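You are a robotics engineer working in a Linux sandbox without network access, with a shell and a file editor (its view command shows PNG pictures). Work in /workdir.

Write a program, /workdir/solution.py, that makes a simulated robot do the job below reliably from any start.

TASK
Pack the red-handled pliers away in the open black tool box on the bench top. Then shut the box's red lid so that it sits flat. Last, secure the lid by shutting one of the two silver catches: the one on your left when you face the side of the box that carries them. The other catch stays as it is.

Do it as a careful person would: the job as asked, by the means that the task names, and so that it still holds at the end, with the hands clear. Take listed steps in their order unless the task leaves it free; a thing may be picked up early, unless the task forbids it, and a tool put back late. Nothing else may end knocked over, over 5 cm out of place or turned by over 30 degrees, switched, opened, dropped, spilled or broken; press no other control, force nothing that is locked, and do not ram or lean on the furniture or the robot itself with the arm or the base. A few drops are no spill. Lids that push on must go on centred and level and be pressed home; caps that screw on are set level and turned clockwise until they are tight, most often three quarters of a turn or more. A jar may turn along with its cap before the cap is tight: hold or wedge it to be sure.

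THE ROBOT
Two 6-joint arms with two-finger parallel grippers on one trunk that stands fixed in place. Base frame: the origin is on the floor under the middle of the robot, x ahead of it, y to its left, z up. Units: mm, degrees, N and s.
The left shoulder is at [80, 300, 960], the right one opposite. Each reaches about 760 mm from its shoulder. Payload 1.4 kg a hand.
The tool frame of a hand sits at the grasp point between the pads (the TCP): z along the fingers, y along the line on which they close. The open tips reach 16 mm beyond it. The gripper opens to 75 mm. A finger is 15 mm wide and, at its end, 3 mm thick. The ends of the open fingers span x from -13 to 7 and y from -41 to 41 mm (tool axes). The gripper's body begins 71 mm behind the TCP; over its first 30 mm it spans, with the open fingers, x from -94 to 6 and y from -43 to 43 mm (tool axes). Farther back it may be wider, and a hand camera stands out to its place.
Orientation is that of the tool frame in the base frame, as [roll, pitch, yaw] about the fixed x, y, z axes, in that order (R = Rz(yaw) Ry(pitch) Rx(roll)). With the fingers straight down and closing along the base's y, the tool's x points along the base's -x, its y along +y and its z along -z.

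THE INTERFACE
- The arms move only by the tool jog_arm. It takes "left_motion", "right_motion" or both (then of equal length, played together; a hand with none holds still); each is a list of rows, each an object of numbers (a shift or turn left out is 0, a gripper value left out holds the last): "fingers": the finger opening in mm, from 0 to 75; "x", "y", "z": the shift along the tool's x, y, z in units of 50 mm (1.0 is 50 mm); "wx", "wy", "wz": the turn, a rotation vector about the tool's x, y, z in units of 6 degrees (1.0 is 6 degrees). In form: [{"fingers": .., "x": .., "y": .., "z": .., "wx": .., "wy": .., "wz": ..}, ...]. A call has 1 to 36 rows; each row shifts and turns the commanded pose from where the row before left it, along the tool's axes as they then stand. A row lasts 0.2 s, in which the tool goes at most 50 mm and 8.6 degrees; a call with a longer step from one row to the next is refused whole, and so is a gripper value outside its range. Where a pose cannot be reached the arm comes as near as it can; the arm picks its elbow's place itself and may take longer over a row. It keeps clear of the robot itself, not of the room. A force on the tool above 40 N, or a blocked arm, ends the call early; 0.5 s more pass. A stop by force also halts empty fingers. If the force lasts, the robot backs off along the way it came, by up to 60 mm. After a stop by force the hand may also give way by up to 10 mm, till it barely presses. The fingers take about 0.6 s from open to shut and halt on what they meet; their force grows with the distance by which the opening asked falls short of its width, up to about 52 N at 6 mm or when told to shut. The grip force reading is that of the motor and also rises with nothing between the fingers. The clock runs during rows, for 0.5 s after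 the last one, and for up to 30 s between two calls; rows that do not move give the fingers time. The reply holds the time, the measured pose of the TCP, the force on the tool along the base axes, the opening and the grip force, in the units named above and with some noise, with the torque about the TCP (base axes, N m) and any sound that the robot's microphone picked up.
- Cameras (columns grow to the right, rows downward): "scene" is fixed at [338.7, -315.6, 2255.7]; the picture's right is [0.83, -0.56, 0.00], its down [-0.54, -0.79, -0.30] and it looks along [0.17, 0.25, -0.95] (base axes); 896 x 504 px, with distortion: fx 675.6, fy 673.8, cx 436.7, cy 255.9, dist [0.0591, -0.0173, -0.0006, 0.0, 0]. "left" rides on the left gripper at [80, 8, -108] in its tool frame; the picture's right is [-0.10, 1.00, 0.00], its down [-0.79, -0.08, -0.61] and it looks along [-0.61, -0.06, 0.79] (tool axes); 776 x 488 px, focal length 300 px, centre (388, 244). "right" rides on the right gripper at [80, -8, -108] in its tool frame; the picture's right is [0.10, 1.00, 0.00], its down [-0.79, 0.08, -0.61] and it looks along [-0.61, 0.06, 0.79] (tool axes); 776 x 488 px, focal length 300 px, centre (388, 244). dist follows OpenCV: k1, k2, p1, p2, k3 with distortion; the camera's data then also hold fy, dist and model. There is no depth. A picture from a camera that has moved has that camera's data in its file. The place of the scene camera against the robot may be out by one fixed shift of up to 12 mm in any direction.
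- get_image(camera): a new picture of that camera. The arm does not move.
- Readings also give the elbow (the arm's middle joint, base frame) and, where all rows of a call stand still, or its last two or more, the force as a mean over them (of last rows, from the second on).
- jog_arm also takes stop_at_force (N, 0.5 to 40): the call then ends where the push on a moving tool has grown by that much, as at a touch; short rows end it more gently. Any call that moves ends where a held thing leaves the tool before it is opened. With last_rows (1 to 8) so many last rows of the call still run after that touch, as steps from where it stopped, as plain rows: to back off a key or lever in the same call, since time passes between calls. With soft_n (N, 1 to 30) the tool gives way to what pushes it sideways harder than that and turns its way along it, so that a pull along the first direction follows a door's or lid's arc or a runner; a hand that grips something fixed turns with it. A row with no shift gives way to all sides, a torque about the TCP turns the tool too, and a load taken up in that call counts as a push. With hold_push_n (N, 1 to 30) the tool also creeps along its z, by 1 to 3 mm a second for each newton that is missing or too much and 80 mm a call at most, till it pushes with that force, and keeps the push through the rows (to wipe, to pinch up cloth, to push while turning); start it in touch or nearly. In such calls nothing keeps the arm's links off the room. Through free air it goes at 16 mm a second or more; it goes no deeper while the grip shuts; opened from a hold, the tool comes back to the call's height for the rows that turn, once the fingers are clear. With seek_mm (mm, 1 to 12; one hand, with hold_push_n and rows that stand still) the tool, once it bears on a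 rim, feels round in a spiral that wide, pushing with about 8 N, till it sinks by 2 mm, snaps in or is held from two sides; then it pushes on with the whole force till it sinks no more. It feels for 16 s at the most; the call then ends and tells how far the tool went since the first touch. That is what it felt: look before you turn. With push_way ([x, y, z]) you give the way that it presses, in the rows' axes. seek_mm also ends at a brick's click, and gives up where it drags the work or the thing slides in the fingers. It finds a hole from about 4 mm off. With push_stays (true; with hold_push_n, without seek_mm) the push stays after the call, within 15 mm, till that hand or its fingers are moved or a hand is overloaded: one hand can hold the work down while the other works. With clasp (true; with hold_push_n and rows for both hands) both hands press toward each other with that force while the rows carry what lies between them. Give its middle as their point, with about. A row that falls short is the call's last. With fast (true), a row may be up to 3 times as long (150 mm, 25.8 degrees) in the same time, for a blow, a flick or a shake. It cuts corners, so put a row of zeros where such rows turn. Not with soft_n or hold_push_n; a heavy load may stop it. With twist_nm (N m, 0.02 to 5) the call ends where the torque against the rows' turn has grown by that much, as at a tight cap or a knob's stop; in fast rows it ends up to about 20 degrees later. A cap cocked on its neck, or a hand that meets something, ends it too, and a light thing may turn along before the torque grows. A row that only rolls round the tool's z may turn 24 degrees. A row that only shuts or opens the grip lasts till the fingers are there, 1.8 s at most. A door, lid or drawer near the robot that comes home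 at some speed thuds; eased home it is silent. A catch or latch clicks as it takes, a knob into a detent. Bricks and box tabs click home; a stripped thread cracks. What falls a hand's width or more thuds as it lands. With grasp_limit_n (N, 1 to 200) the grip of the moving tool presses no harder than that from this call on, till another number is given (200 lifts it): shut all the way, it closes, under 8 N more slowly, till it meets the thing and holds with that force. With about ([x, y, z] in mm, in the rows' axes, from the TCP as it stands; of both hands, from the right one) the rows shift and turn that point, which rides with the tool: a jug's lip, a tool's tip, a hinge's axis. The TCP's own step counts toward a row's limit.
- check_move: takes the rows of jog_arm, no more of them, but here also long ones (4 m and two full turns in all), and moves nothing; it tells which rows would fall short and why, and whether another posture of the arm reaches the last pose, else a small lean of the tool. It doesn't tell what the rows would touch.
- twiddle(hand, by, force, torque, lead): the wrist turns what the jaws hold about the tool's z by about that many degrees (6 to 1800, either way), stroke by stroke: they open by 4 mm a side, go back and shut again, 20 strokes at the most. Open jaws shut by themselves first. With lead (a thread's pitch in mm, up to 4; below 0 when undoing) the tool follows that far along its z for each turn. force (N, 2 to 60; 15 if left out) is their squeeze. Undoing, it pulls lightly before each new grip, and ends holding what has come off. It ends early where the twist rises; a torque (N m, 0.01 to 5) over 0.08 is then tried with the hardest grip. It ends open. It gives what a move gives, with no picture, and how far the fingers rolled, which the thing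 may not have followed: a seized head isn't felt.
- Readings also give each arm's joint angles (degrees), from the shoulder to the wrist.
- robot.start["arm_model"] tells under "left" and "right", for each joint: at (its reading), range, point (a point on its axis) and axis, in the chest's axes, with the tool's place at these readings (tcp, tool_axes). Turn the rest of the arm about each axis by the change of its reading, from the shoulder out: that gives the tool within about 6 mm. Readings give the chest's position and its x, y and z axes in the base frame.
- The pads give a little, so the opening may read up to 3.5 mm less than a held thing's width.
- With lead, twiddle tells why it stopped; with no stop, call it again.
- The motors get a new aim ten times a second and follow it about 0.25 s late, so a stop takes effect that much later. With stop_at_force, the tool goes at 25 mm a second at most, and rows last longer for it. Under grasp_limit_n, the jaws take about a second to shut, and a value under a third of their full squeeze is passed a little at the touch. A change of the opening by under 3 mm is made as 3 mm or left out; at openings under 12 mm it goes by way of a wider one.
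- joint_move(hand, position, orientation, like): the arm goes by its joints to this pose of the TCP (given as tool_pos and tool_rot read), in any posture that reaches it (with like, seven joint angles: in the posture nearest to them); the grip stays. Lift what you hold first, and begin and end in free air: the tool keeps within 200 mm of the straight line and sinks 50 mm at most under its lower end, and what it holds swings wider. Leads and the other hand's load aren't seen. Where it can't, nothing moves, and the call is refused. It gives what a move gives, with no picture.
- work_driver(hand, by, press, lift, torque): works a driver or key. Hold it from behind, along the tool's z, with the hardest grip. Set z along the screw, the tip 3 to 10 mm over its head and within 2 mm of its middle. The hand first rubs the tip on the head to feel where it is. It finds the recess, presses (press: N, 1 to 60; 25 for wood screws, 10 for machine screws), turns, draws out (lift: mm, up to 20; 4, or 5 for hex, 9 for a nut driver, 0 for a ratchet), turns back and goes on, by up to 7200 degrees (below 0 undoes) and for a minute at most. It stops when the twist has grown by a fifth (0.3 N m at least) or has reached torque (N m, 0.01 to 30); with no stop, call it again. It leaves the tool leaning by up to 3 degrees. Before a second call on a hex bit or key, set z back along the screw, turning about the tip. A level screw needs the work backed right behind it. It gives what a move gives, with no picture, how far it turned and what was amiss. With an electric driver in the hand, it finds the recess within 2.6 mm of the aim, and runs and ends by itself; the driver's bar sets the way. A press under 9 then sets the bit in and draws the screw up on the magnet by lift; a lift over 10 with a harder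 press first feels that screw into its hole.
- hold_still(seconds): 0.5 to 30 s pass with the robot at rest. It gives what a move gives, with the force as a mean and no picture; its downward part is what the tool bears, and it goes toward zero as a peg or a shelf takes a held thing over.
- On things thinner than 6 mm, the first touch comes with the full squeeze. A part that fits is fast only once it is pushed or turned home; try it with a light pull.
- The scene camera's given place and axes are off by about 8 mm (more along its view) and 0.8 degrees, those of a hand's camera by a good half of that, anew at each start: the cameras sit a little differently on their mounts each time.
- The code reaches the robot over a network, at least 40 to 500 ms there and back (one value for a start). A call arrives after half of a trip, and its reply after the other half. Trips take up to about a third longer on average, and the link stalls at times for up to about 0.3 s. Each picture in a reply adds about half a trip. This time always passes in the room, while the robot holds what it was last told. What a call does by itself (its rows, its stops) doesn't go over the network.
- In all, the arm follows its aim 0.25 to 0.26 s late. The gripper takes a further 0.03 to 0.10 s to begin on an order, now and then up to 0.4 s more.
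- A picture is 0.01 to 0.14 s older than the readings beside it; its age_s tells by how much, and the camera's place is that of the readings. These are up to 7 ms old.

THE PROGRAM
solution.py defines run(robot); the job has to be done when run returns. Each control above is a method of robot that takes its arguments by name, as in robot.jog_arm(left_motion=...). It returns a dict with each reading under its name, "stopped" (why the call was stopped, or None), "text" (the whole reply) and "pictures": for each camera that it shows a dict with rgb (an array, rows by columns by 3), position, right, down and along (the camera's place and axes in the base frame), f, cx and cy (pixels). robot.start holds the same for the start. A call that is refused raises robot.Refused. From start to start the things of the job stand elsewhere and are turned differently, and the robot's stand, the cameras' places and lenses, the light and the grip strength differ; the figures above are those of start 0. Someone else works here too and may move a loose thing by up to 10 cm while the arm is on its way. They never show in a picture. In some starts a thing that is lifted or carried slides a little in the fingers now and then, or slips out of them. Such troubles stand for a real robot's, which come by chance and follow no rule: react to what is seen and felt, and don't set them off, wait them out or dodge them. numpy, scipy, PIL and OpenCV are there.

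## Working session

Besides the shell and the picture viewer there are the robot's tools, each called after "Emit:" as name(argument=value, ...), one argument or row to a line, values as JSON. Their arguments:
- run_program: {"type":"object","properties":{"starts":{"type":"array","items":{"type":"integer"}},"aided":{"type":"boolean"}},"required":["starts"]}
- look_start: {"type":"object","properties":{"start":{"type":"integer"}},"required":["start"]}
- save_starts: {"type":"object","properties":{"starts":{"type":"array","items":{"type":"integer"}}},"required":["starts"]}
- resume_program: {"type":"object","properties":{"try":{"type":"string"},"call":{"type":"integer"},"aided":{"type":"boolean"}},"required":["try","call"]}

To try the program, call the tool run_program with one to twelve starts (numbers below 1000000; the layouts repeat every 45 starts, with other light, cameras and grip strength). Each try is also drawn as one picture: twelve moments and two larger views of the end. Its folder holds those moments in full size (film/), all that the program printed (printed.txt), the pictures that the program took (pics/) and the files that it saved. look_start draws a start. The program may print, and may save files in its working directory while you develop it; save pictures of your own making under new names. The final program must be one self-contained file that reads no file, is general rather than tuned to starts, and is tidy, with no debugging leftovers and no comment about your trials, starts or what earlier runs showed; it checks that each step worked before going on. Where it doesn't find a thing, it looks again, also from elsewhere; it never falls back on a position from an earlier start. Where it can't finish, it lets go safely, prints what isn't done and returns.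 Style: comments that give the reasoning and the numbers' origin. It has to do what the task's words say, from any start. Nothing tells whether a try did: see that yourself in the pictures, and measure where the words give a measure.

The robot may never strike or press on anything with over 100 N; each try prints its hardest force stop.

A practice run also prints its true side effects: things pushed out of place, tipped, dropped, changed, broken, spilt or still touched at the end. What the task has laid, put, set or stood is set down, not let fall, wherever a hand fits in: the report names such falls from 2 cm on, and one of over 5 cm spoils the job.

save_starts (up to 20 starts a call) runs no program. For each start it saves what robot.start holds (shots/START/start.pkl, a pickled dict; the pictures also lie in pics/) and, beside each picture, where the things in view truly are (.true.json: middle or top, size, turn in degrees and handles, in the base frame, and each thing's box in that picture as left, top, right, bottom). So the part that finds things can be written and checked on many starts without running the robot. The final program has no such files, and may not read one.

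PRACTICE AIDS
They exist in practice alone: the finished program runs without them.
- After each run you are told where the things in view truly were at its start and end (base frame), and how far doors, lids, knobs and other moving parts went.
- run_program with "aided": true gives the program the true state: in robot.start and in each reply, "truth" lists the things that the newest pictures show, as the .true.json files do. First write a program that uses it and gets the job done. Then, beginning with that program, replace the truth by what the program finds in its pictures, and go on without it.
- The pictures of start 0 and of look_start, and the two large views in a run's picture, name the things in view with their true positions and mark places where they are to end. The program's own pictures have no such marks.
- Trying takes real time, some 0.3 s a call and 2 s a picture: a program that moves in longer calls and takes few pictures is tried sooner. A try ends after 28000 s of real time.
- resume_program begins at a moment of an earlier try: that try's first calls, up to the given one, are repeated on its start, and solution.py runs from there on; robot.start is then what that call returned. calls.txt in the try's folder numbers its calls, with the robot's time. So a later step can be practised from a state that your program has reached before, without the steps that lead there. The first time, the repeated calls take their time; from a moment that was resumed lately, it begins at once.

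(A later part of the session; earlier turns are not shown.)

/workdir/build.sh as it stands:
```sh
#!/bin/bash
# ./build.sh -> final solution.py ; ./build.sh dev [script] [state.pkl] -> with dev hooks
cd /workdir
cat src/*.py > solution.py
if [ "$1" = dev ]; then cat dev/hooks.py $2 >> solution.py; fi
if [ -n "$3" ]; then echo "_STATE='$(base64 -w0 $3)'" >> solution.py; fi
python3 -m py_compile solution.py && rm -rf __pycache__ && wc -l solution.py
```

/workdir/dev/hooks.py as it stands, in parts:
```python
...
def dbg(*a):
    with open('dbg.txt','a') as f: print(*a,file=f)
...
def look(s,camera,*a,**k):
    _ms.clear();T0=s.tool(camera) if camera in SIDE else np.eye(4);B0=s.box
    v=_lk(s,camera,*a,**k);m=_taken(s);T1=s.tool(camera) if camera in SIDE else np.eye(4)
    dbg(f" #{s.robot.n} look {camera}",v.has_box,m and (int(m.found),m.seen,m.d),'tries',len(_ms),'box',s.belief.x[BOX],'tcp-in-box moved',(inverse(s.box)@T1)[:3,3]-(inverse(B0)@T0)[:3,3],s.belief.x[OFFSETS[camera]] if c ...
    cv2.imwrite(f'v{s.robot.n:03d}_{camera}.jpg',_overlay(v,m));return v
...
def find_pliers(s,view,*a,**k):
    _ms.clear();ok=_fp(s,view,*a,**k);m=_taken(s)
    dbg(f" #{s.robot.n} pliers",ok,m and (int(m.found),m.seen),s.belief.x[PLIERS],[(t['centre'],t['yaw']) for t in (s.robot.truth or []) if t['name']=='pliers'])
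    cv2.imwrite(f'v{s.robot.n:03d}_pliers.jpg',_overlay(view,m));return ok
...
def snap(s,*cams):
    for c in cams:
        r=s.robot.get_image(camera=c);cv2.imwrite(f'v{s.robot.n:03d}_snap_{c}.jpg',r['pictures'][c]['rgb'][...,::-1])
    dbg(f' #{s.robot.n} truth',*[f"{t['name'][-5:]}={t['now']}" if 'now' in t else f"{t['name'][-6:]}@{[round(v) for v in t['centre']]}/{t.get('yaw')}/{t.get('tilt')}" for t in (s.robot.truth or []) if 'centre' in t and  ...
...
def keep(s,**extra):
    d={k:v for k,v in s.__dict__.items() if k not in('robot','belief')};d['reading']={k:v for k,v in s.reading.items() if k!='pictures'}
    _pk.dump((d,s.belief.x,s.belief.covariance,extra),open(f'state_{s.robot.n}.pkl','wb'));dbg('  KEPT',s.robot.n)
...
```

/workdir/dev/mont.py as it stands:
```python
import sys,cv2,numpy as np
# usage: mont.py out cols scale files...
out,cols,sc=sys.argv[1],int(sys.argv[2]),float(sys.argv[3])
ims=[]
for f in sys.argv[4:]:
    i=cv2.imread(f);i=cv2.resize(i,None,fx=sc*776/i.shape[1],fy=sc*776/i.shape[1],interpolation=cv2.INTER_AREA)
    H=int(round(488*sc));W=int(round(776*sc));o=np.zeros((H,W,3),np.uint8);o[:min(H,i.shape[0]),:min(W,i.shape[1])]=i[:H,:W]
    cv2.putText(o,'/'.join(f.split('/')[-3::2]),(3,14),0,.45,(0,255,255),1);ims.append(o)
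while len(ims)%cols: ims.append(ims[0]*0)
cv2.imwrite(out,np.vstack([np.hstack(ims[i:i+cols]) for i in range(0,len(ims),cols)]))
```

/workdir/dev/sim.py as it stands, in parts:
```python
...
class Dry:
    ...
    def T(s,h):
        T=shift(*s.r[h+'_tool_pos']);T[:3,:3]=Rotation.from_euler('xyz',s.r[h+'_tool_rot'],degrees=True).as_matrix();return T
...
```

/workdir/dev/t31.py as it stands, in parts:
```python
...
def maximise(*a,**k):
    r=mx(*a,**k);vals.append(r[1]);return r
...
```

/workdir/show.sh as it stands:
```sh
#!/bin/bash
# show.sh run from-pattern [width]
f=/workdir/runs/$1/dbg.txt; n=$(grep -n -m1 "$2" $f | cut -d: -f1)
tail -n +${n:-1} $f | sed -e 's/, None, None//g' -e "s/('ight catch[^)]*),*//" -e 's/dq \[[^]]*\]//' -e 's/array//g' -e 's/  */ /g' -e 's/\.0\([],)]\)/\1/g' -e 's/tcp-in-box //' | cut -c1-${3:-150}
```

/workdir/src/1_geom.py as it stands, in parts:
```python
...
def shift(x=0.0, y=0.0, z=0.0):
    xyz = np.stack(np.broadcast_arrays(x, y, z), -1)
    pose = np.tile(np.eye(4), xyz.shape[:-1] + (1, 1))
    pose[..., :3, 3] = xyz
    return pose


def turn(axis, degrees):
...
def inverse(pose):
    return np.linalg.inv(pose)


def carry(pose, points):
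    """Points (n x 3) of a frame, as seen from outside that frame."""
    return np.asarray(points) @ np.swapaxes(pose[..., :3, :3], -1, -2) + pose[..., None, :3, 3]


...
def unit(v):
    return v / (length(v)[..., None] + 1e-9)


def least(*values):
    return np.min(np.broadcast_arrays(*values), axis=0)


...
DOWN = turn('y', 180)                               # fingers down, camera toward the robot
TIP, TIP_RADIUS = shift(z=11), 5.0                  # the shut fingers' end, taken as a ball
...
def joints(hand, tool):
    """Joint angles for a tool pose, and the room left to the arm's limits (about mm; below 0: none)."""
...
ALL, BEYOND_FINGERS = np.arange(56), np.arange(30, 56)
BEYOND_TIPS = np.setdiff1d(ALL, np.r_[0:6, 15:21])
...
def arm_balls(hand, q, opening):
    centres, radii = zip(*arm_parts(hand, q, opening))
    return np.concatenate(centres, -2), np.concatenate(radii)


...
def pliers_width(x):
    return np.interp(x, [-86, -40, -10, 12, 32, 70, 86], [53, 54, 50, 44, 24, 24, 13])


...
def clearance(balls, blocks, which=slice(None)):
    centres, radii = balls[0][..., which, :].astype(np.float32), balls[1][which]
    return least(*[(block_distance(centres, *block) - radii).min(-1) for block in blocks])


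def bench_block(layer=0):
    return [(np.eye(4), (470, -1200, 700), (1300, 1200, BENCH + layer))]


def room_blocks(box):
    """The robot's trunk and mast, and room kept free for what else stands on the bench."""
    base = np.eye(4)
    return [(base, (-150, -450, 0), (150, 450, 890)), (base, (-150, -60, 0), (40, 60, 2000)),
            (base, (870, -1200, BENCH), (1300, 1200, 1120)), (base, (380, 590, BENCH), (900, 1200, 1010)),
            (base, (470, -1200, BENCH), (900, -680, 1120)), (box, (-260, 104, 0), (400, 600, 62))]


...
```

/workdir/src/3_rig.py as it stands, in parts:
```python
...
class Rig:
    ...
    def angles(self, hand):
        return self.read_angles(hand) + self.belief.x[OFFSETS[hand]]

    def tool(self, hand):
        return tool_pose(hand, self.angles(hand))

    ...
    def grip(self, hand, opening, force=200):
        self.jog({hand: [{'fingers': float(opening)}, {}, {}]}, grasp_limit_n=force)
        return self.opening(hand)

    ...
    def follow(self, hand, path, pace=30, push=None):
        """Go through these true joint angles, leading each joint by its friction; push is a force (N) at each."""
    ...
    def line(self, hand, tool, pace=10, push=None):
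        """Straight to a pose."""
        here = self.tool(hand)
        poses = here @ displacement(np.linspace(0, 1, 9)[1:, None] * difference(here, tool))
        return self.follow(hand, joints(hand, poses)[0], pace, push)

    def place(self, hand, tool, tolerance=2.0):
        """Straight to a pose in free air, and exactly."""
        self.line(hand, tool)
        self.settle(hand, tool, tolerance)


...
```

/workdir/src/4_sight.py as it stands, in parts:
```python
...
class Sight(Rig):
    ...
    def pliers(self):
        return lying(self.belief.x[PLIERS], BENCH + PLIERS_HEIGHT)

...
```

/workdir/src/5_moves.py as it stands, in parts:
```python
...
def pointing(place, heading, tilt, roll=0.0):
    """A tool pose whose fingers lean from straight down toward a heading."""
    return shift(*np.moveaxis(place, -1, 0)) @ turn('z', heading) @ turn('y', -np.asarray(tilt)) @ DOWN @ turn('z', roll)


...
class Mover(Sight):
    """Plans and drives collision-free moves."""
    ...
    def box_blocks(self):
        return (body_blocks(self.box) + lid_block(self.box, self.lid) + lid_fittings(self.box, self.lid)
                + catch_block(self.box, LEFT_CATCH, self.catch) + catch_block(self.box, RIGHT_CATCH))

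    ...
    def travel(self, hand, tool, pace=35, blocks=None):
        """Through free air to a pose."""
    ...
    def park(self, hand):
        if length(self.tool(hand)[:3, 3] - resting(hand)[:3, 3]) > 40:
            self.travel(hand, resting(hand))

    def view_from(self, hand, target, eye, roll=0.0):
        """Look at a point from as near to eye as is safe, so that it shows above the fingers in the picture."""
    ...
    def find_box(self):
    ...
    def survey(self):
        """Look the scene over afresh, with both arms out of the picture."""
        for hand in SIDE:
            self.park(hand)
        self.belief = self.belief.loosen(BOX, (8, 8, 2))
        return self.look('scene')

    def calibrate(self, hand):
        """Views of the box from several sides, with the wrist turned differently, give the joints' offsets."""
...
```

```bash
cd /workdir; grep -n "dbg" src/*.py; cat > dev/x14.py <<'E'
PAD = shift(-2, 0, 9)
def grasp(x, heading, tilt):
    return shift(x) @ turn('z', heading) @ turn('y', -np.asarray(tilt)) @ DOWN @ inverse(PAD)
def plan_pick(arms, xs):
    blocks = room_blocks(arms.box) + arms.box_blocks()
    res=[]
    for heading in (0,180):
        def score(p):
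            rooms=[]
            for back in (0,60):
                q,room=joints('right',arms.pliers@grasp(p[:,0],heading,p[:,1])@shift(z=-back))
                b=arm_balls('right',q,75)
                rooms+=[room,clearance(b,blocks),clearance(b,bench_block(0),BEYOND_FINGERS)]
            return np.minimum(least(*rooms),25)-0.02*np.abs(p[:,1]-25)
        p,v=maximise(score,(xs-1,0),(xs+1,45),60,4);res.append((v,grasp(p[0],heading,p[1]),heading,p))
    return max(res,key=lambda t:t[0])
def ptruth(m):
    snap(m,'scene');t=[t for t in m.robot.truth if t['name']=='pliers']
    if t: dbg('    PL',{k:v for k,v in t[0].items() if k in('centre','yaw','tilt','foot_top_z','handles')},'tcp',m.tool('right')[:3,3])
def see(m):
    p=m.pliers[:3,3];d=unit(np.r_[p[:2]-(60,-300),0])
    v=m.view_from('right',p,p-130*d+(0,0,230));ok=m.find_pliers(v);snap(m,'right');return ok
def run(robot):
    m=Mover(robot);m.find_box();m.calibrate('right')
    m.find_pliers(m.survey());see(m);keep(m)
    did=0
    for xs in (-50,-20,5,45,65):
        v,g,h,p=plan_pick(m,xs);dbg('PICK',xs,round(v),h,p)
        if v<12: continue
        did+=1;T=m.pliers@g
        m.grip('right',min(75,pliers_width(xs)+26));m.travel('right',T@shift(z=-60))
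        v=m.look('right');m.find_pliers(v);T=m.pliers@g
        m.place('right',T@shift(z=-22));m.line('right',T,8);m.follow('right',[m.angles('right')],8,(0,0,-2.0));snap(m,'right')
        m.grip('right',0);ptruth(m)
        m.line('right',shift(z=70)@T@shift(z=-20),12);ptruth(m);snap(m,'right')
        m.line('right',shift(z=150)@T@shift(z=-60),35);m.line('right',shift(z=70)@T@shift(z=-20),35);ptruth(m)
        m.line('right',T,8);m.grip('right',min(75,pliers_width(xs)+26));m.line('right',T@shift(z=-70));ptruth(m)
        see(m)
    if did==0:
      for it,N in enumerate((2.5,5)):
        P=m.pliers;c=carry(P,[(42,0,5+TIP_RADIUS)])[0];d=unit(np.r_[c[:2]-(60,-300),0]);head=np.degrees(np.arctan2(d[1],d[0]))
        blocks=room_blocks(m.box)+m.box_blocks()+bench_block(0)
        def tip(p,pull,up=0): return pointing(c-pull*d+(0,0,up),head+p[...,0],p[...,1],p[...,2])@inverse(TIP)
        def score(p):
            rooms=[]
            for a in((0,0),(50,0),(0,35)):
                q,room=joints('right',tip(p,*a));rooms+=[room,clearance(arm_balls('right',q,0),blocks,BEYOND_TIPS)+8]
            return np.minimum(least(*rooms),25)-0.1*p[:,1]-.02*np.abs(p[:,2])-.05*np.abs(p[:,0])
        p,v=maximise(score,(-30,0,-110),(30,65,110));dbg('DRAG',p,v,c)
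        if v<5: break
        m.grip('right',0);m.travel('right',tip(p,0,35));m.place('right',tip(p,0,12));m.line('right',tip(p,0),8)
        m.follow('right',[m.angles('right')],8,(0,0,-N));ptruth(m);snap(m,'right')
        m.line('right',tip(p,50),8,(0,0,-N));ptruth(m);snap(m,'right')
        m.follow('right',[m.angles('right')],8);m.line('right',tip(p,55,50));ptruth(m)
        m.grip('right',75);see(m)
    m.park('right')
E
./build.sh dev dev/x14.py; timeout 500 python3 dev/sim.py 2 19 8 16 2>&1 | tail; grep -E "PICK|DRAG" /tmp/dry/dbg.txt
```

```text
1300 solution.py
2 dry ok 10.2
19 dry ok 9.7
8 dry ok 9.0
16 dry ok 6.5
PICK -50 -11 0 [-49.4  27.3]
PICK -20 -9 0 [-19.   33.5]
PICK 5 -4 0 [ 4.8 39.1]
PICK 45 -56 0 [44. 45.]
PICK 65 -134 0 [64. 45.]
DRAG [ -0.   40.  108.3] 18.834209895780045 [ 741.9 -303.9  877. ]
DRAG [ -0.   40.  108.3] 18.834209895780045 [ 741.9 -303.9  877. ]
PICK -50 -702 180 [-49.  45.]
PICK -20 -687 180 [-19.  45.]
PICK 5 -679 180 [ 6. 45.]
PICK 45 -674 180 [46. 45.]
PICK 65 -675 180 [64. 45.]
DRAG [-0.1 58.7 54.4] 18.04198368566592 [ 757.8 -126.2  877. ]
DRAG [-0.1 58.7 54.4] 18.04198368566592 [ 757.8 -126.2  877. ]
PICK -50 -810 180 [-51.  34.]
PICK -20 -820 180 [-21.   23.1]
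PICK 5 -822 0 [4. 0.]
PICK 45 -820 180 [46.  0.]
PICK 65 -817 0 [66.  25.8]
DRAG [  0.4  57.1 -39.2] 18.488445438927936 [ 764.  -222.1  877. ]
DRAG [  0.4  57.1 -39.2] 18.488445438927936 [ 764.  -222.1  877. ]
PICK -50 25 0 [-49.  25.]
PICK -20 25 0 [-19.  25.]
PICK 5 25 0 [ 6. 25.]
PICK 45 25 0 [46. 25.]
PICK 65 25 0 [66. 25.]
```

Emit:
run_program(
  starts=[16,19,8,24,5,17],
  aided=true,
)

```text
start 16: the program ran to its end; ended at 224 s after 134 calls; force stops 0; side effects: oily clamp was pushed out of place; pliers was let fall 3 cm into its place; picture: runs/031_start16/film.png
truly, at the start (base frame, mm): pliers middle [578.0, -380.0, 868.0], turned -1.0 degrees; tool box top [675.0, -14.0, 863.0], turned -26.0 degrees; tool box lid middle [753.0, 143.0, 1078.0], turned to 105.0 degrees (shut 0.0, open 105.0); tool box left catch middle [511.0, -92.0, 939.0], turned to 90.0 degrees (shut 0.0, open 90.0); rubber mallet middle [600.0, 450.0, 889.0], turned -80.0 degrees; greasy bearing middle [550.0, -750.0, 866.0], turned 0.0 degrees; oily hose clamp middle [630.0, -606.0, 866.0], turned 0.0 degrees; oily hose clamp middle [630.0, -476.0, 866.0], turned 0.0 degrees; greasy bearing middle [550.0, -810.0, 866.0], turned 0.0 degrees; steel angle bracket middle [810.0, 360.0, 885.0], turned -70.0 degrees; tool box middle [675.0, -14.0, 921.0], turned -26.0 degrees
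truly, at the end (base frame, mm): pliers middle [609.0, -398.0, 868.0], turned 19.0 degrees; tool box top [675.0, -14.0, 863.0], turned -26.0 degrees; tool box lid middle [753.0, 143.0, 1078.0], turned to 105.0 degrees (shut 0.0, open 105.0); tool box left catch middle [511.0, -92.0, 939.0], turned to 90.0 degrees (shut 0.0, open 90.0); rubber mallet middle [600.0, 450.0, 889.0], turned -80.0 degrees
truly, parts that move: tool box lid turns from 0 (shut) to 105 (open) degrees: 105 at the start, 105 to 105 on the way, 105 at the end; tool box left catch turns from 0 (shut) to 90 (open) degrees: 90 at the start, 90 to 90 on the way, 90 at the end; tool box right catch turns from 0 (shut) to 90 (open) degrees: 90 at the start, 90 to 90 on the way, 90 at the end; ultrasonic bath timer knob turns from 0 (shut) to 270 (open) degrees: 0 at the start, 0 to 0 on the way, 0 at the end; ultrasonic bath power button slides from 0 (shut) to 2 (open) mm: -0 at the start, -0 to -0 on the way, -0 at the end

start 19: the program ran to its end; ended at 110 s after 60 calls; force stops 0; side effects: none; picture: runs/031_start19/film.png
truly, at the start (base frame, mm): pliers middle [759.0, -187.0, 868.0], turned 122.0 degrees; tool box top [682.0, 131.0, 863.0], turned 22.0 degrees; tool box lid middle [617.0, 294.0, 1078.0], turned to 105.0 degrees (shut 0.0, open 105.0); tool box left catch middle [630.0, -43.0, 939.0], turned to 90.0 degrees (shut 0.0, open 90.0); oily hose clamp middle [630.0, -376.0, 866.0], turned 0.0 degrees; oily hose clamp middle [630.0, -506.0, 866.0], turned 0.0 degrees; rubber mallet middle [600.0, 550.0, 889.0], turned -80.0 degrees; tool box middle [682.0, 131.0, 921.0], turned 22.0 degrees
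truly, at the end (base frame, mm): pliers middle [681.0, -178.0, 868.0], turned 160.0 degrees; tool box top [682.0, 131.0, 863.0], turned 22.0 degrees; tool box lid middle [617.0, 294.0, 1078.0], turned to 105.0 degrees (shut 0.0, open 105.0); tool box left catch middle [630.0, -43.0, 939.0], turned to 90.0 degrees (shut 0.0, open 90.0); rubber mallet middle [600.0, 550.0, 889.0], turned -80.0 degrees; oily hose clamp middle [630.0, -376.0, 866.0], turned 0.0 degrees; oily hose clamp middle [630.0, -506.0, 866.0], turned 0.0 degrees; greasy bearing middle [550.0, -650.0, 866.0], turned 0.0 degrees
truly, parts that move: tool box lid turns from 0 (shut) to 105 (open) degrees: 105 at the start, 105 to 105 on the way, 105 at the end; tool box left catch turns from 0 (shut) to 90 (open) degrees: 90 at the start, 90 to 90 on the way, 90 at the end; tool box right catch turns from 0 (shut) to 90 (open) degrees: 90 at the start, 90 to 90 on the way, 90 at the end; ultrasonic bath timer knob turns from 0 (shut) to 270 (open) degrees: 0 at the start, 0 to 0 on the way, 0 at the end; ultrasonic bath power button slides from 0 (shut) to 2 (open) mm: -0 at the start, -0 to -0 on the way, -0 at the end

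start 8: the program ran to its end; ended at 99 s after 54 calls; force stops 0; side effects: none; picture: runs/031_start8/film.png
truly, at the start (base frame, mm): pliers middle [748.0, -181.0, 868.0], turned -82.0 degrees; tool box top [697.0, 152.0, 863.0], turned 1.0 degrees; tool box lid middle [693.0, 327.0, 1078.0], turned to 105.0 degrees (shut 0.0, open 105.0); tool box left catch middle [589.0, 6.0, 939.0], turned to 90.0 degrees (shut 0.0, open 90.0); oily hose clamp middle [680.0, -426.0, 866.0], turned 0.0 degrees; rubber mallet middle [650.0, 500.0, 889.0], turned -80.0 degrees; oily hose clamp middle [680.0, -556.0, 866.0], turned 0.0 degrees; tool box middle [697.0, 152.0, 921.0], turned 1.0 degrees; greasy bearing middle [600.0, -700.0, 866.0], turned 0.0 degrees
truly, at the end (base frame, mm): pliers middle [747.0, -180.0, 868.0], turned -94.0 degrees; tool box top [697.0, 152.0, 863.0], turned 1.0 degrees; tool box lid middle [693.0, 327.0, 1078.0], turned to 105.0 degrees (shut 0.0, open 105.0); tool box left catch middle [589.0, 6.0, 939.0], turned to 90.0 degrees (shut 0.0, open 90.0); rubber mallet middle [650.0, 500.0, 889.0], turned -80.0 degrees; oily hose clamp middle [680.0, -426.0, 866.0], turned 0.0 degrees
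truly, parts that move: tool box lid turns from 0 (shut) to 105 (open) degrees: 105 at the start, 105 to 105 on the way, 105 at the end; tool box left catch turns from 0 (shut) to 90 (open) degrees: 90 at the start, 90 to 90 on the way, 90 at the end; tool box right catch turns from 0 (shut) to 90 (open) degrees: 90 at the start, 90 to 90 on the way, 90 at the end; ultrasonic bath timer knob turns from 0 (shut) to 270 (open) degrees: 0 at the start, 0 to 0 on the way, 0 at the end; ultrasonic bath power button slides from 0 (shut) to 2 (open) mm: -0 at the start, -0 to -0 on the way, -0 at the end

start 24: the program ran to its end; ended at 108 s after 53 calls; force stops 0; side effects: none; picture: runs/031_start24/film.png
truly, at the start (base frame, mm): pliers middle [737.0, -442.0, 868.0], turned 87.0 degrees; tool box top [684.0, -38.0, 863.0], turned 4.0 degrees; tool box lid middle [670.0, 137.0, 1078.0], turned to 105.0 degrees (shut 0.0, open 105.0); tool box left catch middle [584.0, -189.0, 939.0], turned to 90.0 degrees (shut 0.0, open 90.0); rubber mallet middle [600.0, 450.0, 889.0], turned -80.0 degrees; greasy bearing middle [550.0, -750.0, 866.0], turned 0.0 degrees; oily hose clamp middle [630.0, -606.0, 866.0], turned 0.0 degrees; oily hose clamp middle [630.0, -476.0, 866.0], turned 0.0 degrees; greasy bearing middle [550.0, -810.0, 866.0], turned 0.0 degrees; tool box middle [684.0, -38.0, 921.0], turned 4.0 degrees
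truly, at the end (base frame, mm): pliers middle [737.0, -441.0, 868.0], turned 88.0 degrees; tool box top [684.0, -38.0, 863.0], turned 4.0 degrees; tool box lid middle [670.0, 137.0, 1078.0], turned to 105.0 degrees (shut 0.0, open 105.0); tool box left catch middle [584.0, -189.0, 939.0], turned to 90.0 degrees (shut 0.0, open 90.0); rubber mallet middle [600.0, 450.0, 889.0], turned -80.0 degrees; oily hose clamp middle [630.0, -476.0, 866.0], turned 0.0 degrees
truly, parts that move: tool box lid turns from 0 (shut) to 105 (open) degrees: 105 at the start, 105 to 105 on the way, 105 at the end; tool box left catch turns from 0 (shut) to 90 (open) degrees: 90 at the start, 90 to 90 on the way, 90 at the end; tool box right catch turns from 0 (shut) to 90 (open) degrees: 90 at the start, 90 to 90 on the way, 90 at the end; ultrasonic bath timer knob turns from 0 (shut) to 270 (open) degrees: 0 at the start, 0 to 0 on the way, 0 at the end; spray bottle trigger turns from 0 (shut) to 20 (open) degrees: -0 at the start, -0 to -0 on the way, -0 at the end; ultrasonic bath power button slides from 0 (shut) to 2 (open) mm: -0 at the start, -0 to -0 on the way, -0 at the end

start 5: the program ran to its end; ended at 238 s after 136 calls; force stops 0; side effects: none; picture: runs/031_start5/film.png
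truly, at the start (base frame, mm): pliers middle [605.0, -219.0, 868.0], turned 60.0 degrees; tool box top [676.0, 58.0, 863.0], turned -18.0 degrees; tool box lid middle [731.0, 225.0, 1078.0], turned to 105.0 degrees (shut 0.0, open 105.0); tool box left catch middle [525.0, -43.0, 939.0], turned to 90.0 degrees (shut 0.0, open 90.0); oily hose clamp middle [630.0, -376.0, 866.0], turned 0.0 degrees; oily hose clamp middle [630.0, -506.0, 866.0], turned 0.0 degrees; rubber mallet middle [600.0, 550.0, 889.0], turned -80.0 degrees; greasy bearing middle [550.0, -650.0, 866.0], turned 0.0 degrees; tool box right catch middle [737.0, -113.0, 939.0], turned to 90.0 degrees (shut 0.0, open 90.0); greasy bearing middle [550.0, -710.0, 866.0], turned 0.0 degrees; tool box middle [676.0, 58.0, 921.0], turned -18.0 degrees
truly, at the end (base frame, mm): pliers middle [548.0, -187.0, 868.0], turned 50.0 degrees; tool box top [676.0, 58.0, 863.0], turned -18.0 degrees; tool box lid middle [731.0, 225.0, 1078.0], turned to 105.0 degrees (shut 0.0, open 105.0); tool box left catch middle [525.0, -43.0, 939.0], turned to 90.0 degrees (shut 0.0, open 90.0); rubber mallet middle [600.0, 550.0, 889.0], turned -80.0 degrees; oily hose clamp middle [630.0, -376.0, 866.0], turned 0.0 degrees; oily hose clamp middle [630.0, -506.0, 866.0], turned 0.0 degrees; greasy bearing middle [550.0, -650.0, 866.0], turned 0.0 degrees
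truly, parts that move: tool box lid turns from 0 (shut) to 105 (open) degrees: 105 at the start, 105 to 105 on the way, 105 at the end; tool box left catch turns from 0 (shut) to 90 (open) degrees: 90 at the start, 90 to 90 on the way, 90 at the end; tool box right catch turns from 0 (shut) to 90 (open) degrees: 90 at the start, 90 to 90 on the way, 90 at the end; ultrasonic bath timer knob turns from 0 (shut) to 270 (open) degrees: 0 at the start, 0 to 0 on the way, 0 at the end; ultrasonic bath power button slides from 0 (shut) to 2 (open) mm: -0 at the start, -0 to -0 on the way, -0 at the end; spray bottle trigger turns from 0 (shut) to 20 (open) degrees: -0 at the start, -0 to -0 on the way, -0 at the end

start 17: the program ran to its end; ended at 155 s after 65 calls; force stops 0; side effects: none; picture: runs/031_start17/film.png
truly, at the start (base frame, mm): pliers middle [745.0, -241.0, 868.0], turned 46.0 degrees; tool box top [694.0, 160.0, 863.0], turned -17.0 degrees; tool box lid middle [746.0, 328.0, 1078.0], turned to 105.0 degrees (shut 0.0, open 105.0); tool box left catch middle [545.0, 57.0, 939.0], turned to 90.0 degrees (shut 0.0, open 90.0); oily hose clamp middle [680.0, -376.0, 866.0], turned 0.0 degrees; rubber mallet middle [650.0, 550.0, 889.0], turned -80.0 degrees; tool box middle [694.0, 160.0, 921.0], turned -17.0 degrees; oily hose clamp middle [680.0, -506.0, 866.0], turned 0.0 degrees
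truly, at the end (base frame, mm): pliers middle [734.0, -242.0, 868.0], turned 99.0 degrees; tool box top [694.0, 160.0, 863.0], turned -17.0 degrees; tool box lid middle [746.0, 328.0, 1078.0], turned to 105.0 degrees (shut 0.0, open 105.0); tool box left catch middle [545.0, 57.0, 939.0], turned to 90.0 degrees (shut 0.0, open 90.0); oily hose clamp middle [680.0, -376.0, 866.0], turned 0.0 degrees; rubber mallet middle [650.0, 550.0, 889.0], turned -80.0 degrees
truly, parts that move: tool box lid turns from 0 (shut) to 105 (open) degrees: 105 at the start, 105 to 105 on the way, 105 at the end; tool box left catch turns from 0 (shut) to 90 (open) degrees: 90 at the start, 90 to 90 on the way, 90 at the end; tool box right catch turns from 0 (shut) to 90 (open) degrees: 90 at the start, 90 to 90 on the way, 90 at the end; ultrasonic bath timer knob turns from 0 (shut) to 270 (open) degrees: 0 at the start, 0 to 0 on the way, 0 at the end
```

```bash
cd /workdir; ./show.sh 031_start16 KEPT 210 | grep -v -e " truth " -e "look right" | cut -c1-200
```

```text
 KEPT 17
PICK -50 25 0 [-49. 25.]
 #18 grip right (75,) {} -> 75.1 0.0
 #19 t=41 r to [ 491.5 -373.3 928.7] err [-0.5 0. -2.4] F [4.3, -2.8, 0.1] w 75.1 
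 #20 pliers False (38, 76) [ 571.6 -374.4 359.2] [([658, -386, 868], 81)]
 #21 t=45 r to [ 507.7 -373.6 894.2] err [-2.4 -0.1 -1.7] F [-2.3, 0.4, 0.4] w 75.1 
 #22 settle 1x err [ 1.2 0.1 -1.2]
 #23 t=48 r to [ 517. -373.7 874.3] err [ 1.4 -1. 3. ] F [-4.3, 0.2, -0.4] w 75.1 
 #24 t=50 r to [ 518.4 -374.7 877.3] err [ 0.4 -0.2 -0.2] F [-3.3, -0.7, 1.8] w 75.1 ('push', [0, 0, -2])
 #26 grip right (0,) {} -> 0.0 37.1
 PL {'centre': [658, -386, 868], 'yaw': 81, 'tilt': 1, 'foot_top_z': [858, 877], 'handles': [[644, -425, 867]]} tcp [ 519. -373.8 877.2]
 #28 t=55 r to [ 508.6 -373.6 962.4] err [ 0.2 -0.5 -2.6] F [-0.3, 1.7, -2.3] w 0.0 
 PL {'centre': [658, -386, 868], 'yaw': 81, 'tilt': 1, 'foot_top_z': [858, 877], 'handles': [[644, -425, 867]]} tcp [ 508.8 -374.1 959.8]
 #31 t=58 r to [ 491.7 -373.3 1078.7] err [ 1. -1.1 2. ] F [-7.2, 2.2, -4.7] w 0.0 
 #32 t=60 r to [ 508.6 -373.6 962.4] err [ 1.4 -2. 0.9] F [1, -0.4, 1.8] w 0.0 
 PL {'centre': [658, -386, 868], 'yaw': 81, 'tilt': 1, 'foot_top_z': [858, 877], 'handles': [[644, -425, 867]]} tcp [ 510. -375.6 963.3]
 #34 t=64 r to [ 517. -373.7 874.3] err [ 2.3 -0.5 3.2] F [-0.2, -1.9, 2.7] w 0.0 
 #35 grip right (75,) {} -> 74.9 0.0
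 #36 t=69 r to [ 487.4 -373.3 937.7] err [ 1.5 -0.4 -2.7] F [3.8, -0.2, -1.4] w 75.1 
 PL {'centre': [658, -386, 868], 'yaw': 81, 'tilt': 1, 'foot_top_z': [858, 877], 'handles': [[644, -425, 867]]} tcp [ 488.9 -373.6 935. ]
 #38 t=72 r to [ 527.4 -332.4 999.9] err [-0.8 -0.4 0.6] F [-7.5, -2.3, -3.6] w 75.1 
 #39 pliers False (44, 92) [ 571.8 -374.4 359.2] [([658, -386, 868], 81)]
PICK -20 25 0 [-19. 25.]
 #41 grip right (75,) {} -> 75.1 0.1
 #42 t=78 r to [ 521.8 -373.7 928.7] err [ 0.7 0.7 -4.3] F [6.2, -0.6, 1.1] w 75.1 
 #43 pliers False (36, 81) [ 571.7 -374.3 359.2] [([658, -386, 868], 81)]
 #44 t=81 r to [ 537.8 -373.9 894.2] err [-0.4 -0.5 0.1] F [-0.6, 0.2, 2] w 75.1 
 #44 settle 0x err [-0.4 -0.5 0.1]
 #45 t=83 r to [ 547.1 -374. 874.3] err [-0.1 -0.7 3.7] F [-5.7, -0.2, 0.8] w 75.1 
 #46 t=85 r to [ 547. -374.7 878. ] err [ 1.6 -0.7 -0.1] F [2.4, -0.7, 3.5] w 75.1 ('push', [0, 0, -2])
 #48 grip right (0,) {} -> 0.0 37.5
 PL {'centre': [658, -386, 868], 'yaw': 81, 'tilt': 1, 'foot_top_z': [858, 877], 'handles': [[644, -425, 867]]} tcp [ 548. -375.8 878. ]
 #50 t=90 r to [ 538.6 -373.9 962.4] err [-0.7 -0.1 -6.8] F [-0.2, 0, -2.3] w 0.0 
 PL {'centre': [658, -386, 868], 'yaw': 81, 'tilt': 1, 'foot_top_z': [858, 877], 'handles': [[644, -425, 867]]} tcp [ 537.9 -374. 955.6]
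 #53 t=93 r to [ 515.4 -372.6 1072.8] err [19.4 -3.3 11. ] F [-1.1, 1.3, -0.9] w 0.0 
 #54 t=95 r to [ 538.6 -373.9 962.4] err [ 0.8 -1.8 -1.1] F [1, -0.5, 2.5] w 0.0 
 PL {'centre': [658, -386, 868], 'yaw': 81, 'tilt': 1, 'foot_top_z': [858, 877], 'handles': [[644, -425, 867]]} tcp [ 539.4 -375.7 961.3]
 #56 t=99 r to [ 547.1 -374. 874.3] err [-0.1 -2.4 3.6] F [1.9, -1.3, 3.4] w 0.0 
 #57 grip right (75,) {} -> 74.9 0.0
 #58 t=104 r to [ 517.5 -373.6 937.7] err [-1.1 0.9 -5.4] F [-0.1, 0.5, -1.5] w 75.1 
 PL {'centre': [658, -386, 868], 'yaw': 81, 'tilt': 1, 'foot_top_z': [858, 877], 'handles': [[644, -425, 867]]} tcp [ 516.4 -372.6 932.3]
 #60 t=107 r to [ 533.3 -335.2 996.3] err [-1.5 -1.5 0.6] F [-6, -1.4, -3.4] w 75.1 
 #61 pliers False (44, 92) [ 571.7 -374.3 359.2] [([658, -386, 868], 81)]
PICK 5 25 0 [ 6. 25.]
 #63 grip right (np.float64(71.9090909090909),) {} -> 72.0 0.1
 #64 t=113 r to [ 546.7 -374. 928.7] err [-0. -0.3 -4.2] F [5.6, -1, -0.6] w 72.0 
 #65 pliers False (35, 85) [ 571.6 -374.3 359.2] [([658, -386, 868], 81)]
 #66 t=117 r to [ 562.6 -374.2 894.2] err [ 0.9 -0.9 2.3] F [3.5, -0.5, 0.6] w 72.0 
 #67 settle 1x err [ 0.8 -0.1 -0.8]
 #68 t=121 r to [ 571.9 -374.3 874.3] err [-3.3 -0.7 12.6] F [-10.5, 1.5, 3.3] w 71.8 
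 #69 t=122 r to [ 568.7 -375. 886.9] err [-0.5 -0.9 -0.1] F [-4.3, 0.2, 3] w 72.0 ('push', [0, 0, -2])
 #71 grip right (0,) {} -> 0.0 42.0
 PL {'centre': [658, -386, 868], 'yaw': 81, 'tilt': 1, 'foot_top_z': [858, 877], 'handles': [[644, -425, 867]]} tcp [ 567.3 -375.4 882.1]
 #73 t=127 r to [ 563.5 -374.2 962.4] err [-1.6 1.5 -9.1] F [-0.4, 0, -1.1] w 0.0 
 PL {'centre': [658, -386, 868], 'yaw': 81, 'tilt': 1, 'foot_top_z': [858, 877], 'handles': [[644, -425, 867]]} tcp [ 561.9 -372.7 953.4]
 #76 t=130 r to [ 526.4 -370.7 1061. ] err [14.8 -1.4 -0.8] F [0.1, -0.2, -2.1] w 0.0 
 #77 t=132 r to [ 563.5 -374.2 962.4] err [-1.3 0.2 0.4] F [1.3, -0.4, 1.7] w 0.0 
 PL {'centre': [658, -386, 868], 'yaw': 81, 'tilt': 1, 'foot_top_z': [858, 877], 'handles': [[644, -425, 867]]} tcp [ 562.1 -374. 962.9]
 #79 t=136 r to [ 571.9 -374.3 874.3] err [-0.9 -1. 3.8] F [2.2, -2, 4] w 0.0 
 #80 grip right (np.float64(71.9090909090909),) {} -> 72.0 0.0
 #81 t=141 r to [ 542.4 -373.9 937.7] err [-3.1 0.1 -8.6] F [0.1, 0, -1.9] w 72.2 
 PL {'centre': [657, -386, 868], 'yaw': 82, 'tilt': 1, 'foot_top_z': [858, 877], 'handles': [[644, -425, 867]]} tcp [ 539.2 -373.8 929.2]
 #83 t=143 r to [ 534.3 -342.4 994.9] err [ 0.6 -0.7 0.9] F [-2.8, -1.2, -0.2] w 72.2 
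 #84 pliers False (43, 92) [ 571.5 -374.3 359.2] [([657, -386, 868], 82)]
PICK 45 25 0 [46. 25.]
 #86 grip right (np.float64(50),) {} -> 50.0 0.2
 #87 t=149 r to [ 586.6 -374.5 928.7] err [-0.6 -0. -3.3] F [-9.6, 1.9, -2] w 50.0 
 #88 pliers False (36, 84) [ 571.3 -374.2 359.2] [([657, -386, 868], 82)]
 #89 t=153 r to [ 602.4 -374.6 894.2] err [ 1.9 -0.5 4.6] F [-6.1, 1, -0.7] w 50.0 
 #92 settle 3x err [-1.1 -0. -1.5]
 #93 t=160 r to [ 611.7 -374.8 874.3] err [ 0.2 -0.9 4.3] F [-7.5, 1.5, 2.6] w 50.0 
 #94 t=162 r to [ 611.8 -375.6 878.6] err [-0.1 0.3 -0.2] F [-7, 0.4, 1.7] w 50.0 ('push', [0, 0, -2])
 #96 grip right (0,) {} -> 16.9 55.5
 PL {'centre': [619, -401, 868], 'yaw': 16, 'tilt': 1, 'foot_top_z': [858, 877], 'handles': [[578, -405, 867]]} tcp [ 611.9 -376. 878.6]
 #98 t=167 r to [ 595.8 -373.6 958.6] err [ -5. 1.5 -17. ] F [2.8, -0.4, -2.6] w 16.9 
 PL {'centre': [599, -397, 928], 'yaw': 19, 'tilt': 2, 'foot_top_z': [917, 938], 'handles': [[558, -403, 929]]} tcp [ 590.9 -372. 941.6]
 #101 t=170 r to [ 541.8 -367.8 1043.2] err [ 2.5 -0.3 -13.9] F [1.2, 0.5, -3.5] w 16.9 
 #102 t=172 r to [ 595.8 -373.6 958.6] err [-5.5 0.5 -9.6] F [-1.5, -0.1, -1.4] w 16.9 
 PL {'centre': [598, -401, 936], 'yaw': 20, 'tilt': 2, 'foot_top_z': [927, 945], 'handles': [[558, -408, 937]]} tcp [ 590.4 -373. 949. ]
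 #104 t=176 r to [ 611.7 -374.8 874.3] err [-6. -2.8 4.5] F [6.7, -2.1, 6.5] w 16.9 
 #105 grip right (np.float64(50),) {} -> 49.9 0.1
 #106 t=180 r to [ 582.1 -374.3 937.7] err [-4.5 0.6 -9.3] F [6.4, -0.8, 0.4] w 49.9 
 PL {'centre': [611, -409, 868], 'yaw': 6, 'tilt': 1, 'foot_top_z': [858, 877], 'handles': [[570, -405, 867]]} tcp [ 577.6 -373.7 928.5]
 #108 t=183 r to [ 535.1 -335.5 989.2] err [-0.5 -0.8 -6. ] F [0.2, -0.3, -2.7] w 49.9 
 #109 pliers False (49, 86) [ 571.3 -374.2 359.2] [([611, -409, 868], 6)]
PICK 65 25 0 [64.2 26.5]
 #111 grip right (np.float64(50),) {} -> 49.9 0.1
 #112 t=189 r to [ 603. -374.6 927.9] err [ 1.7 -0.1 4. ] F [-5.1, 1.5, -1.3] w 49.9 
 #113 pliers False (37, 68) [ 571.1 -374. 359.2] [([611, -409, 868], 6)]
 #114 t=193 r to [ 619.7 -374.7 893.9] err [-0. 0.2 2.7] F [-6, 0.5, -0.8] w 49.9 
 #115 settle 1x err [ 1.7 -0.8 0.1]
 #116 t=196 r to [ 629.5 -374.8 874.2] err [-0.7 1.1 4.3] F [-8.5, 0.8, 1] w 49.9 
 #117 t=198 r to [ 628.8 -373.8 878.5] err [-0.1 -0.5 -0.1] F [4.5, -1, 5.2] w 49.9 ('push', [0, 0, -2])
 #119 grip right (0,) {} -> 11.0 55.3
 PL {'centre': [620, -410, 868], 'yaw': 29, 'tilt': 1, 'foot_top_z': [859, 877], 'handles': [[581, -423, 867]]} tcp [ 628.7 -376.9 878.1]
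 #121 ['right'] STOP/TEXT stopped in row 12 (right hand): the held thing left the tool; the commanded pose is now the measured one []
 #121 t=203 r to [ 605. -372.5 954.3] err [ 1.6 0.2 -3.2] F [1.6, -0.8, 0.6] w 0.0 
 PL {'centre': [606, -390, 868], 'yaw': 21, 'tilt': 1, 'foot_top_z': [858, 877], 'handles': [[565, -397, 867]]} tcp [ 606.7 -372.3 951.1]
 #124 t=206 r to [ 552.5 -367.1 1039. ] err [ 0.6 -1.3 -2.2] F [4.1, -0.2, 0.2] w 0.0 
 #125 t=208 r to [ 605. -372.5 954.3] err [-1.4 -1.6 3.1] F [-1.1, 0.1, 1.6] w 0.0 
 PL {'centre': [606, -390, 868], 'yaw': 21, 'tilt': 1, 'foot_top_z': [858, 877], 'handles': [[565, -397, 867]]} tcp [ 603.6 -374.1 957.3]
 #127 t=212 r to [ 629.5 -374.8 874.2] err [-1.2 0. 13.8] F [-7, -0.2, 1.9] w 0.0 
 #128 grip right (np.float64(50),) {} -> 50.2 0.0
 #129 t=216 r to [ 598.3 -374.4 936.8] err [ 0.1 -0.1 -4.6] F [7.3, -0.8, 1.2] w 50.2 
 PL {'centre': [609, -398, 868], 'yaw': 19, 'tilt': 1, 'foot_top_z': [858, 877], 'handles': [[568, -404, 867]]} tcp [ 598.4 -374.4 932.2]
 #131 t=219 r to [ 527.5 -350.6 999.1] err [-0.6 -0.8 -3.5] F [7.3, -0.7, 2.1] w 50.2 
 #132 pliers False (46, 92) [ 571.1 -374. 359.2] [([609, -398, 868], 19)]
 #134 t=224 r to [ 270. -340. 1010.] err [ 1.1 -0.4 0.4] F [2.6, -0.5, 0.8] w 50.2 
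```

```bash
cd /workdir/runs; grep -h " pliers " 031_start{16,19,8,24,5,17}/dbg.txt | grep -v truth | cut -c1-130 | awk 'NR<=3 || NR>12'; ls 031_start16/*.jpg | head -30 | tr '\n' ' '; cd ..; python3 dev/mont.py /tmp/m.png 2 1 runs/031_start16/v016_pliers.jpg runs/031_start16/v039_pliers.jpg runs/031_start24/v016_pliers.jpg runs/031_start17/v016_pliers.jpg
```

```text
 #14 pliers True (89, 92) [ 568.3 -378.3  358.8] [([578.0, -380.0, 868.0], -1.0)]
 #16 pliers True (83, 91) [ 571.5 -374.4  359.2] [([578.0, -380.0, 868.0], -1.0)]
 #20 pliers False (38, 76) [ 571.6 -374.4  359.2] [([658.0, -386.0, 868.0], 81.0)]
 #14 pliers True (91, 92) [ 769.  -209.1  122.7] [([759.0, -187.0, 868.0], 122.0)]
 #16 pliers True (76, 87) [ 755.1 -194.3  121.2] [([759.0, -187.0, 868.0], 122.0)]
 #37 pliers True (89, 92) [ 719.2 -194.2  133.7] [([720.0, -187.0, 868.0], 135.0)]
 #58 pliers True (76, 92) [ 682.1 -187.1  159.6] [([681.0, -178.0, 868.0], 160.0)]
 #14 pliers True (89, 92) [ 756.2 -195.1  277.9] [([748.0, -181.0, 868.0], -82.0)]
 #16 pliers True (82, 92) [ 749.9 -191.2  279.2] [([748.0, -181.0, 868.0], -82.0)]
 #35 pliers True (78, 89) [ 744.5 -189.7  267.6] [([747.0, -181.0, 868.0], -94.0)]
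 #52 pliers True (80, 89) [ 744.  -193.5  266.9] [([747.0, -180.0, 868.0], -94.0)]
 #14 pliers True (77, 92) [ 736.2 -446.8   86.9] [([737.0, -442.0, 868.0], 87.0)]
 #16 pliers True (77, 92) [ 730.7 -446.8   86.5] [([737.0, -442.0, 868.0], 87.0)]
 #34 pliers True (79, 92) [ 729.2 -445.5   86.8] [([737.0, -441.0, 868.0], 87.0)]
 #51 pliers True (75, 92) [ 730.9 -447.    87.2] [([737.0, -441.0, 868.0], 88.0)]
 #14 pliers True (88, 92) [ 595.9 -205.4   59.9] [([605.0, -219.0, 868.0], 60.0)]
 #16 pliers True (79, 92) [ 598.5 -208.5   60.1] [([605.0, -219.0, 868.0], 60.0)]
 #20 pliers True (75, 92) [ 600.7 -213.2   60.6] [([605.0, -219.0, 868.0], 60.0)]
 #38 pliers True (73, 86) [ 603.8 -208.8   59.2] [([607.0, -215.0, 868.0], 60.0)]
 #42 pliers True (78, 92) [ 603.  -211.7   59.7] [([607.0, -215.0, 868.0], 60.0)]
 #61 pliers True (75, 88) [ 596.4 -212.4   59.6] [([602.0, -219.0, 868.0], 60.0)]
 #65 pliers True (70, 84) [ 600.7 -209.1   60.3] [([602.0, -219.0, 868.0], 60.0)]
 #87 pliers True (75, 86) [ 554.4 -170.2   51.6] [([559.0, -177.0, 868.0], 52.0)]
 #91 pliers True (58, 78) [ 558.9 -166.4   52.5] [([559.0, -177.0, 868.0], 52.0)]
 #110 pliers True (63, 72) [ 552.2 -175.3   50.6] [([554.0, -183.0, 868.0], 51.0)]
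 #114 pliers True (49, 67) [ 554.9 -169.8   51.5] [([554.0, -183.0, 868.0], 51.0)]
 #134 pliers True (69, 78) [ 546.5 -178.2   49.2] [([548.0, -187.0, 868.0], 50.0)]
 #20 pliers True (76, 92) [ 731.4 -238.9   46.1] [([745.0, -241.0, 868.0], 46.0)]
 #22 pliers True (75, 92) [ 728.1 -238.    44.8] [([745.0, -241.0, 868.0], 46.0)]
 #42 pliers True (80, 87) [ 716.6 -244.3   55.4] [([738.0, -240.0, 868.0], 56.0)]
 #63 pliers False (43, 92) [ 716.6 -244.3   55.4] [([734.0, -242.0, 868.0], 99.0)]
031_start16/v001_scene.jpg 031_start16/v004_scene.jpg 031_start16/v007_right.jpg 031_start16/v009_right.jpg 031_start16/v011_right.jpg 031_start16/v014_pliers.jpg 031_start16/v014_scene.jpg 031_start16/v016_pliers.jpg 031_start16/v016_right.jpg 031_start16/v017_snap_right.jpg 031_start16/v020_pliers.jpg 031_start16/v020_right.jpg 031_start16/v025_snap_right.jpg 031_start16/v027_snap_scene.jpg 031_start16/v029_snap_scene.jpg 031_start16/v030_snap_right.jpg 031_start16/v033_snap_scene.jpg 031_start16/v037_snap_scene.jpg 031_start16/v039_pliers.jpg 031_start16/v039_right.jpg 031_start16/v040_snap_right.jpg 031_start16/v043_pliers.jpg 031_start16/v043_right.jpg 031_start16/v047_snap_right.jpg 031_start16/v049_snap_scene.jpg 031_start16/v051_snap_scene.jpg 031_start16/v052_snap_right.jpg 031_start16/v055_snap_scene.jpg 031_start16/v059_snap_scene.jpg 031_start16/v061_pliers.jpg [ WARN:0@0.015] global loadsave.cpp:275 findDecoder imread_('runs/031_start17/v016_pliers.jpg'): can't open/read file: check file path/integrity
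Traceback (most recent call last):
  File "/workdir/dev/mont.py", line 6, in <module>
    i=cv2.imread(f);i=cv2.resize(i,None,fx=sc*776/i.shape[1],fy=sc*776/i.shape[1],interpolation=cv2.INTER_AREA)
                                                  ^^^^^^^
AttributeError: 'NoneType' object has no attribute 'shape'
```

View /tmp/m.png

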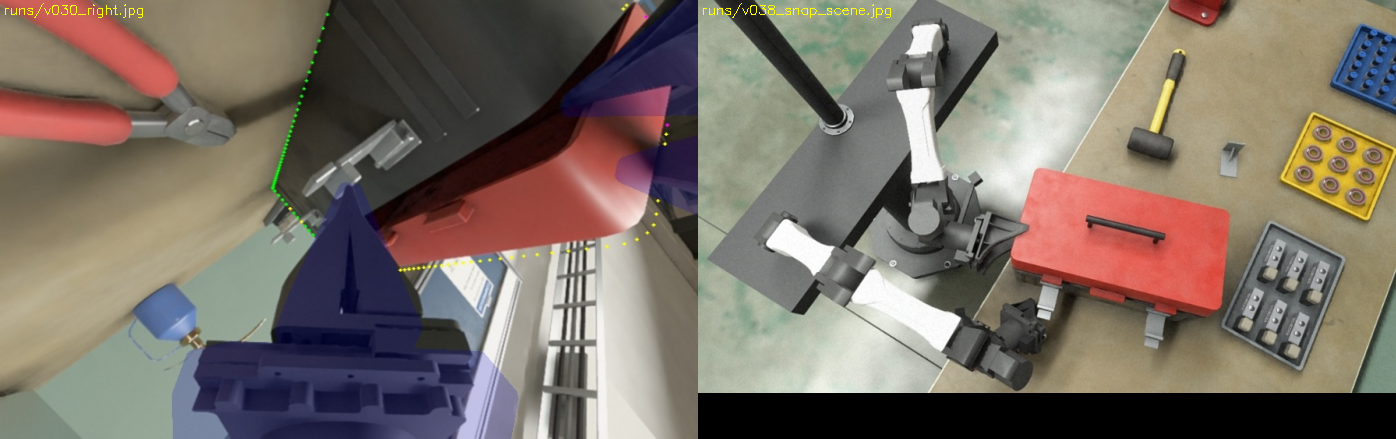

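```bash
cd /workdir; python3 dev/mont.py /tmp/m.png 2 1 runs/031_start16/v016_pliers.jpg runs/031_start16/v039_pliers.jpg runs/031_start24/v016_pliers.jpg runs/031_start17/v063_pliers.jpg
```

```text
(no output)
```

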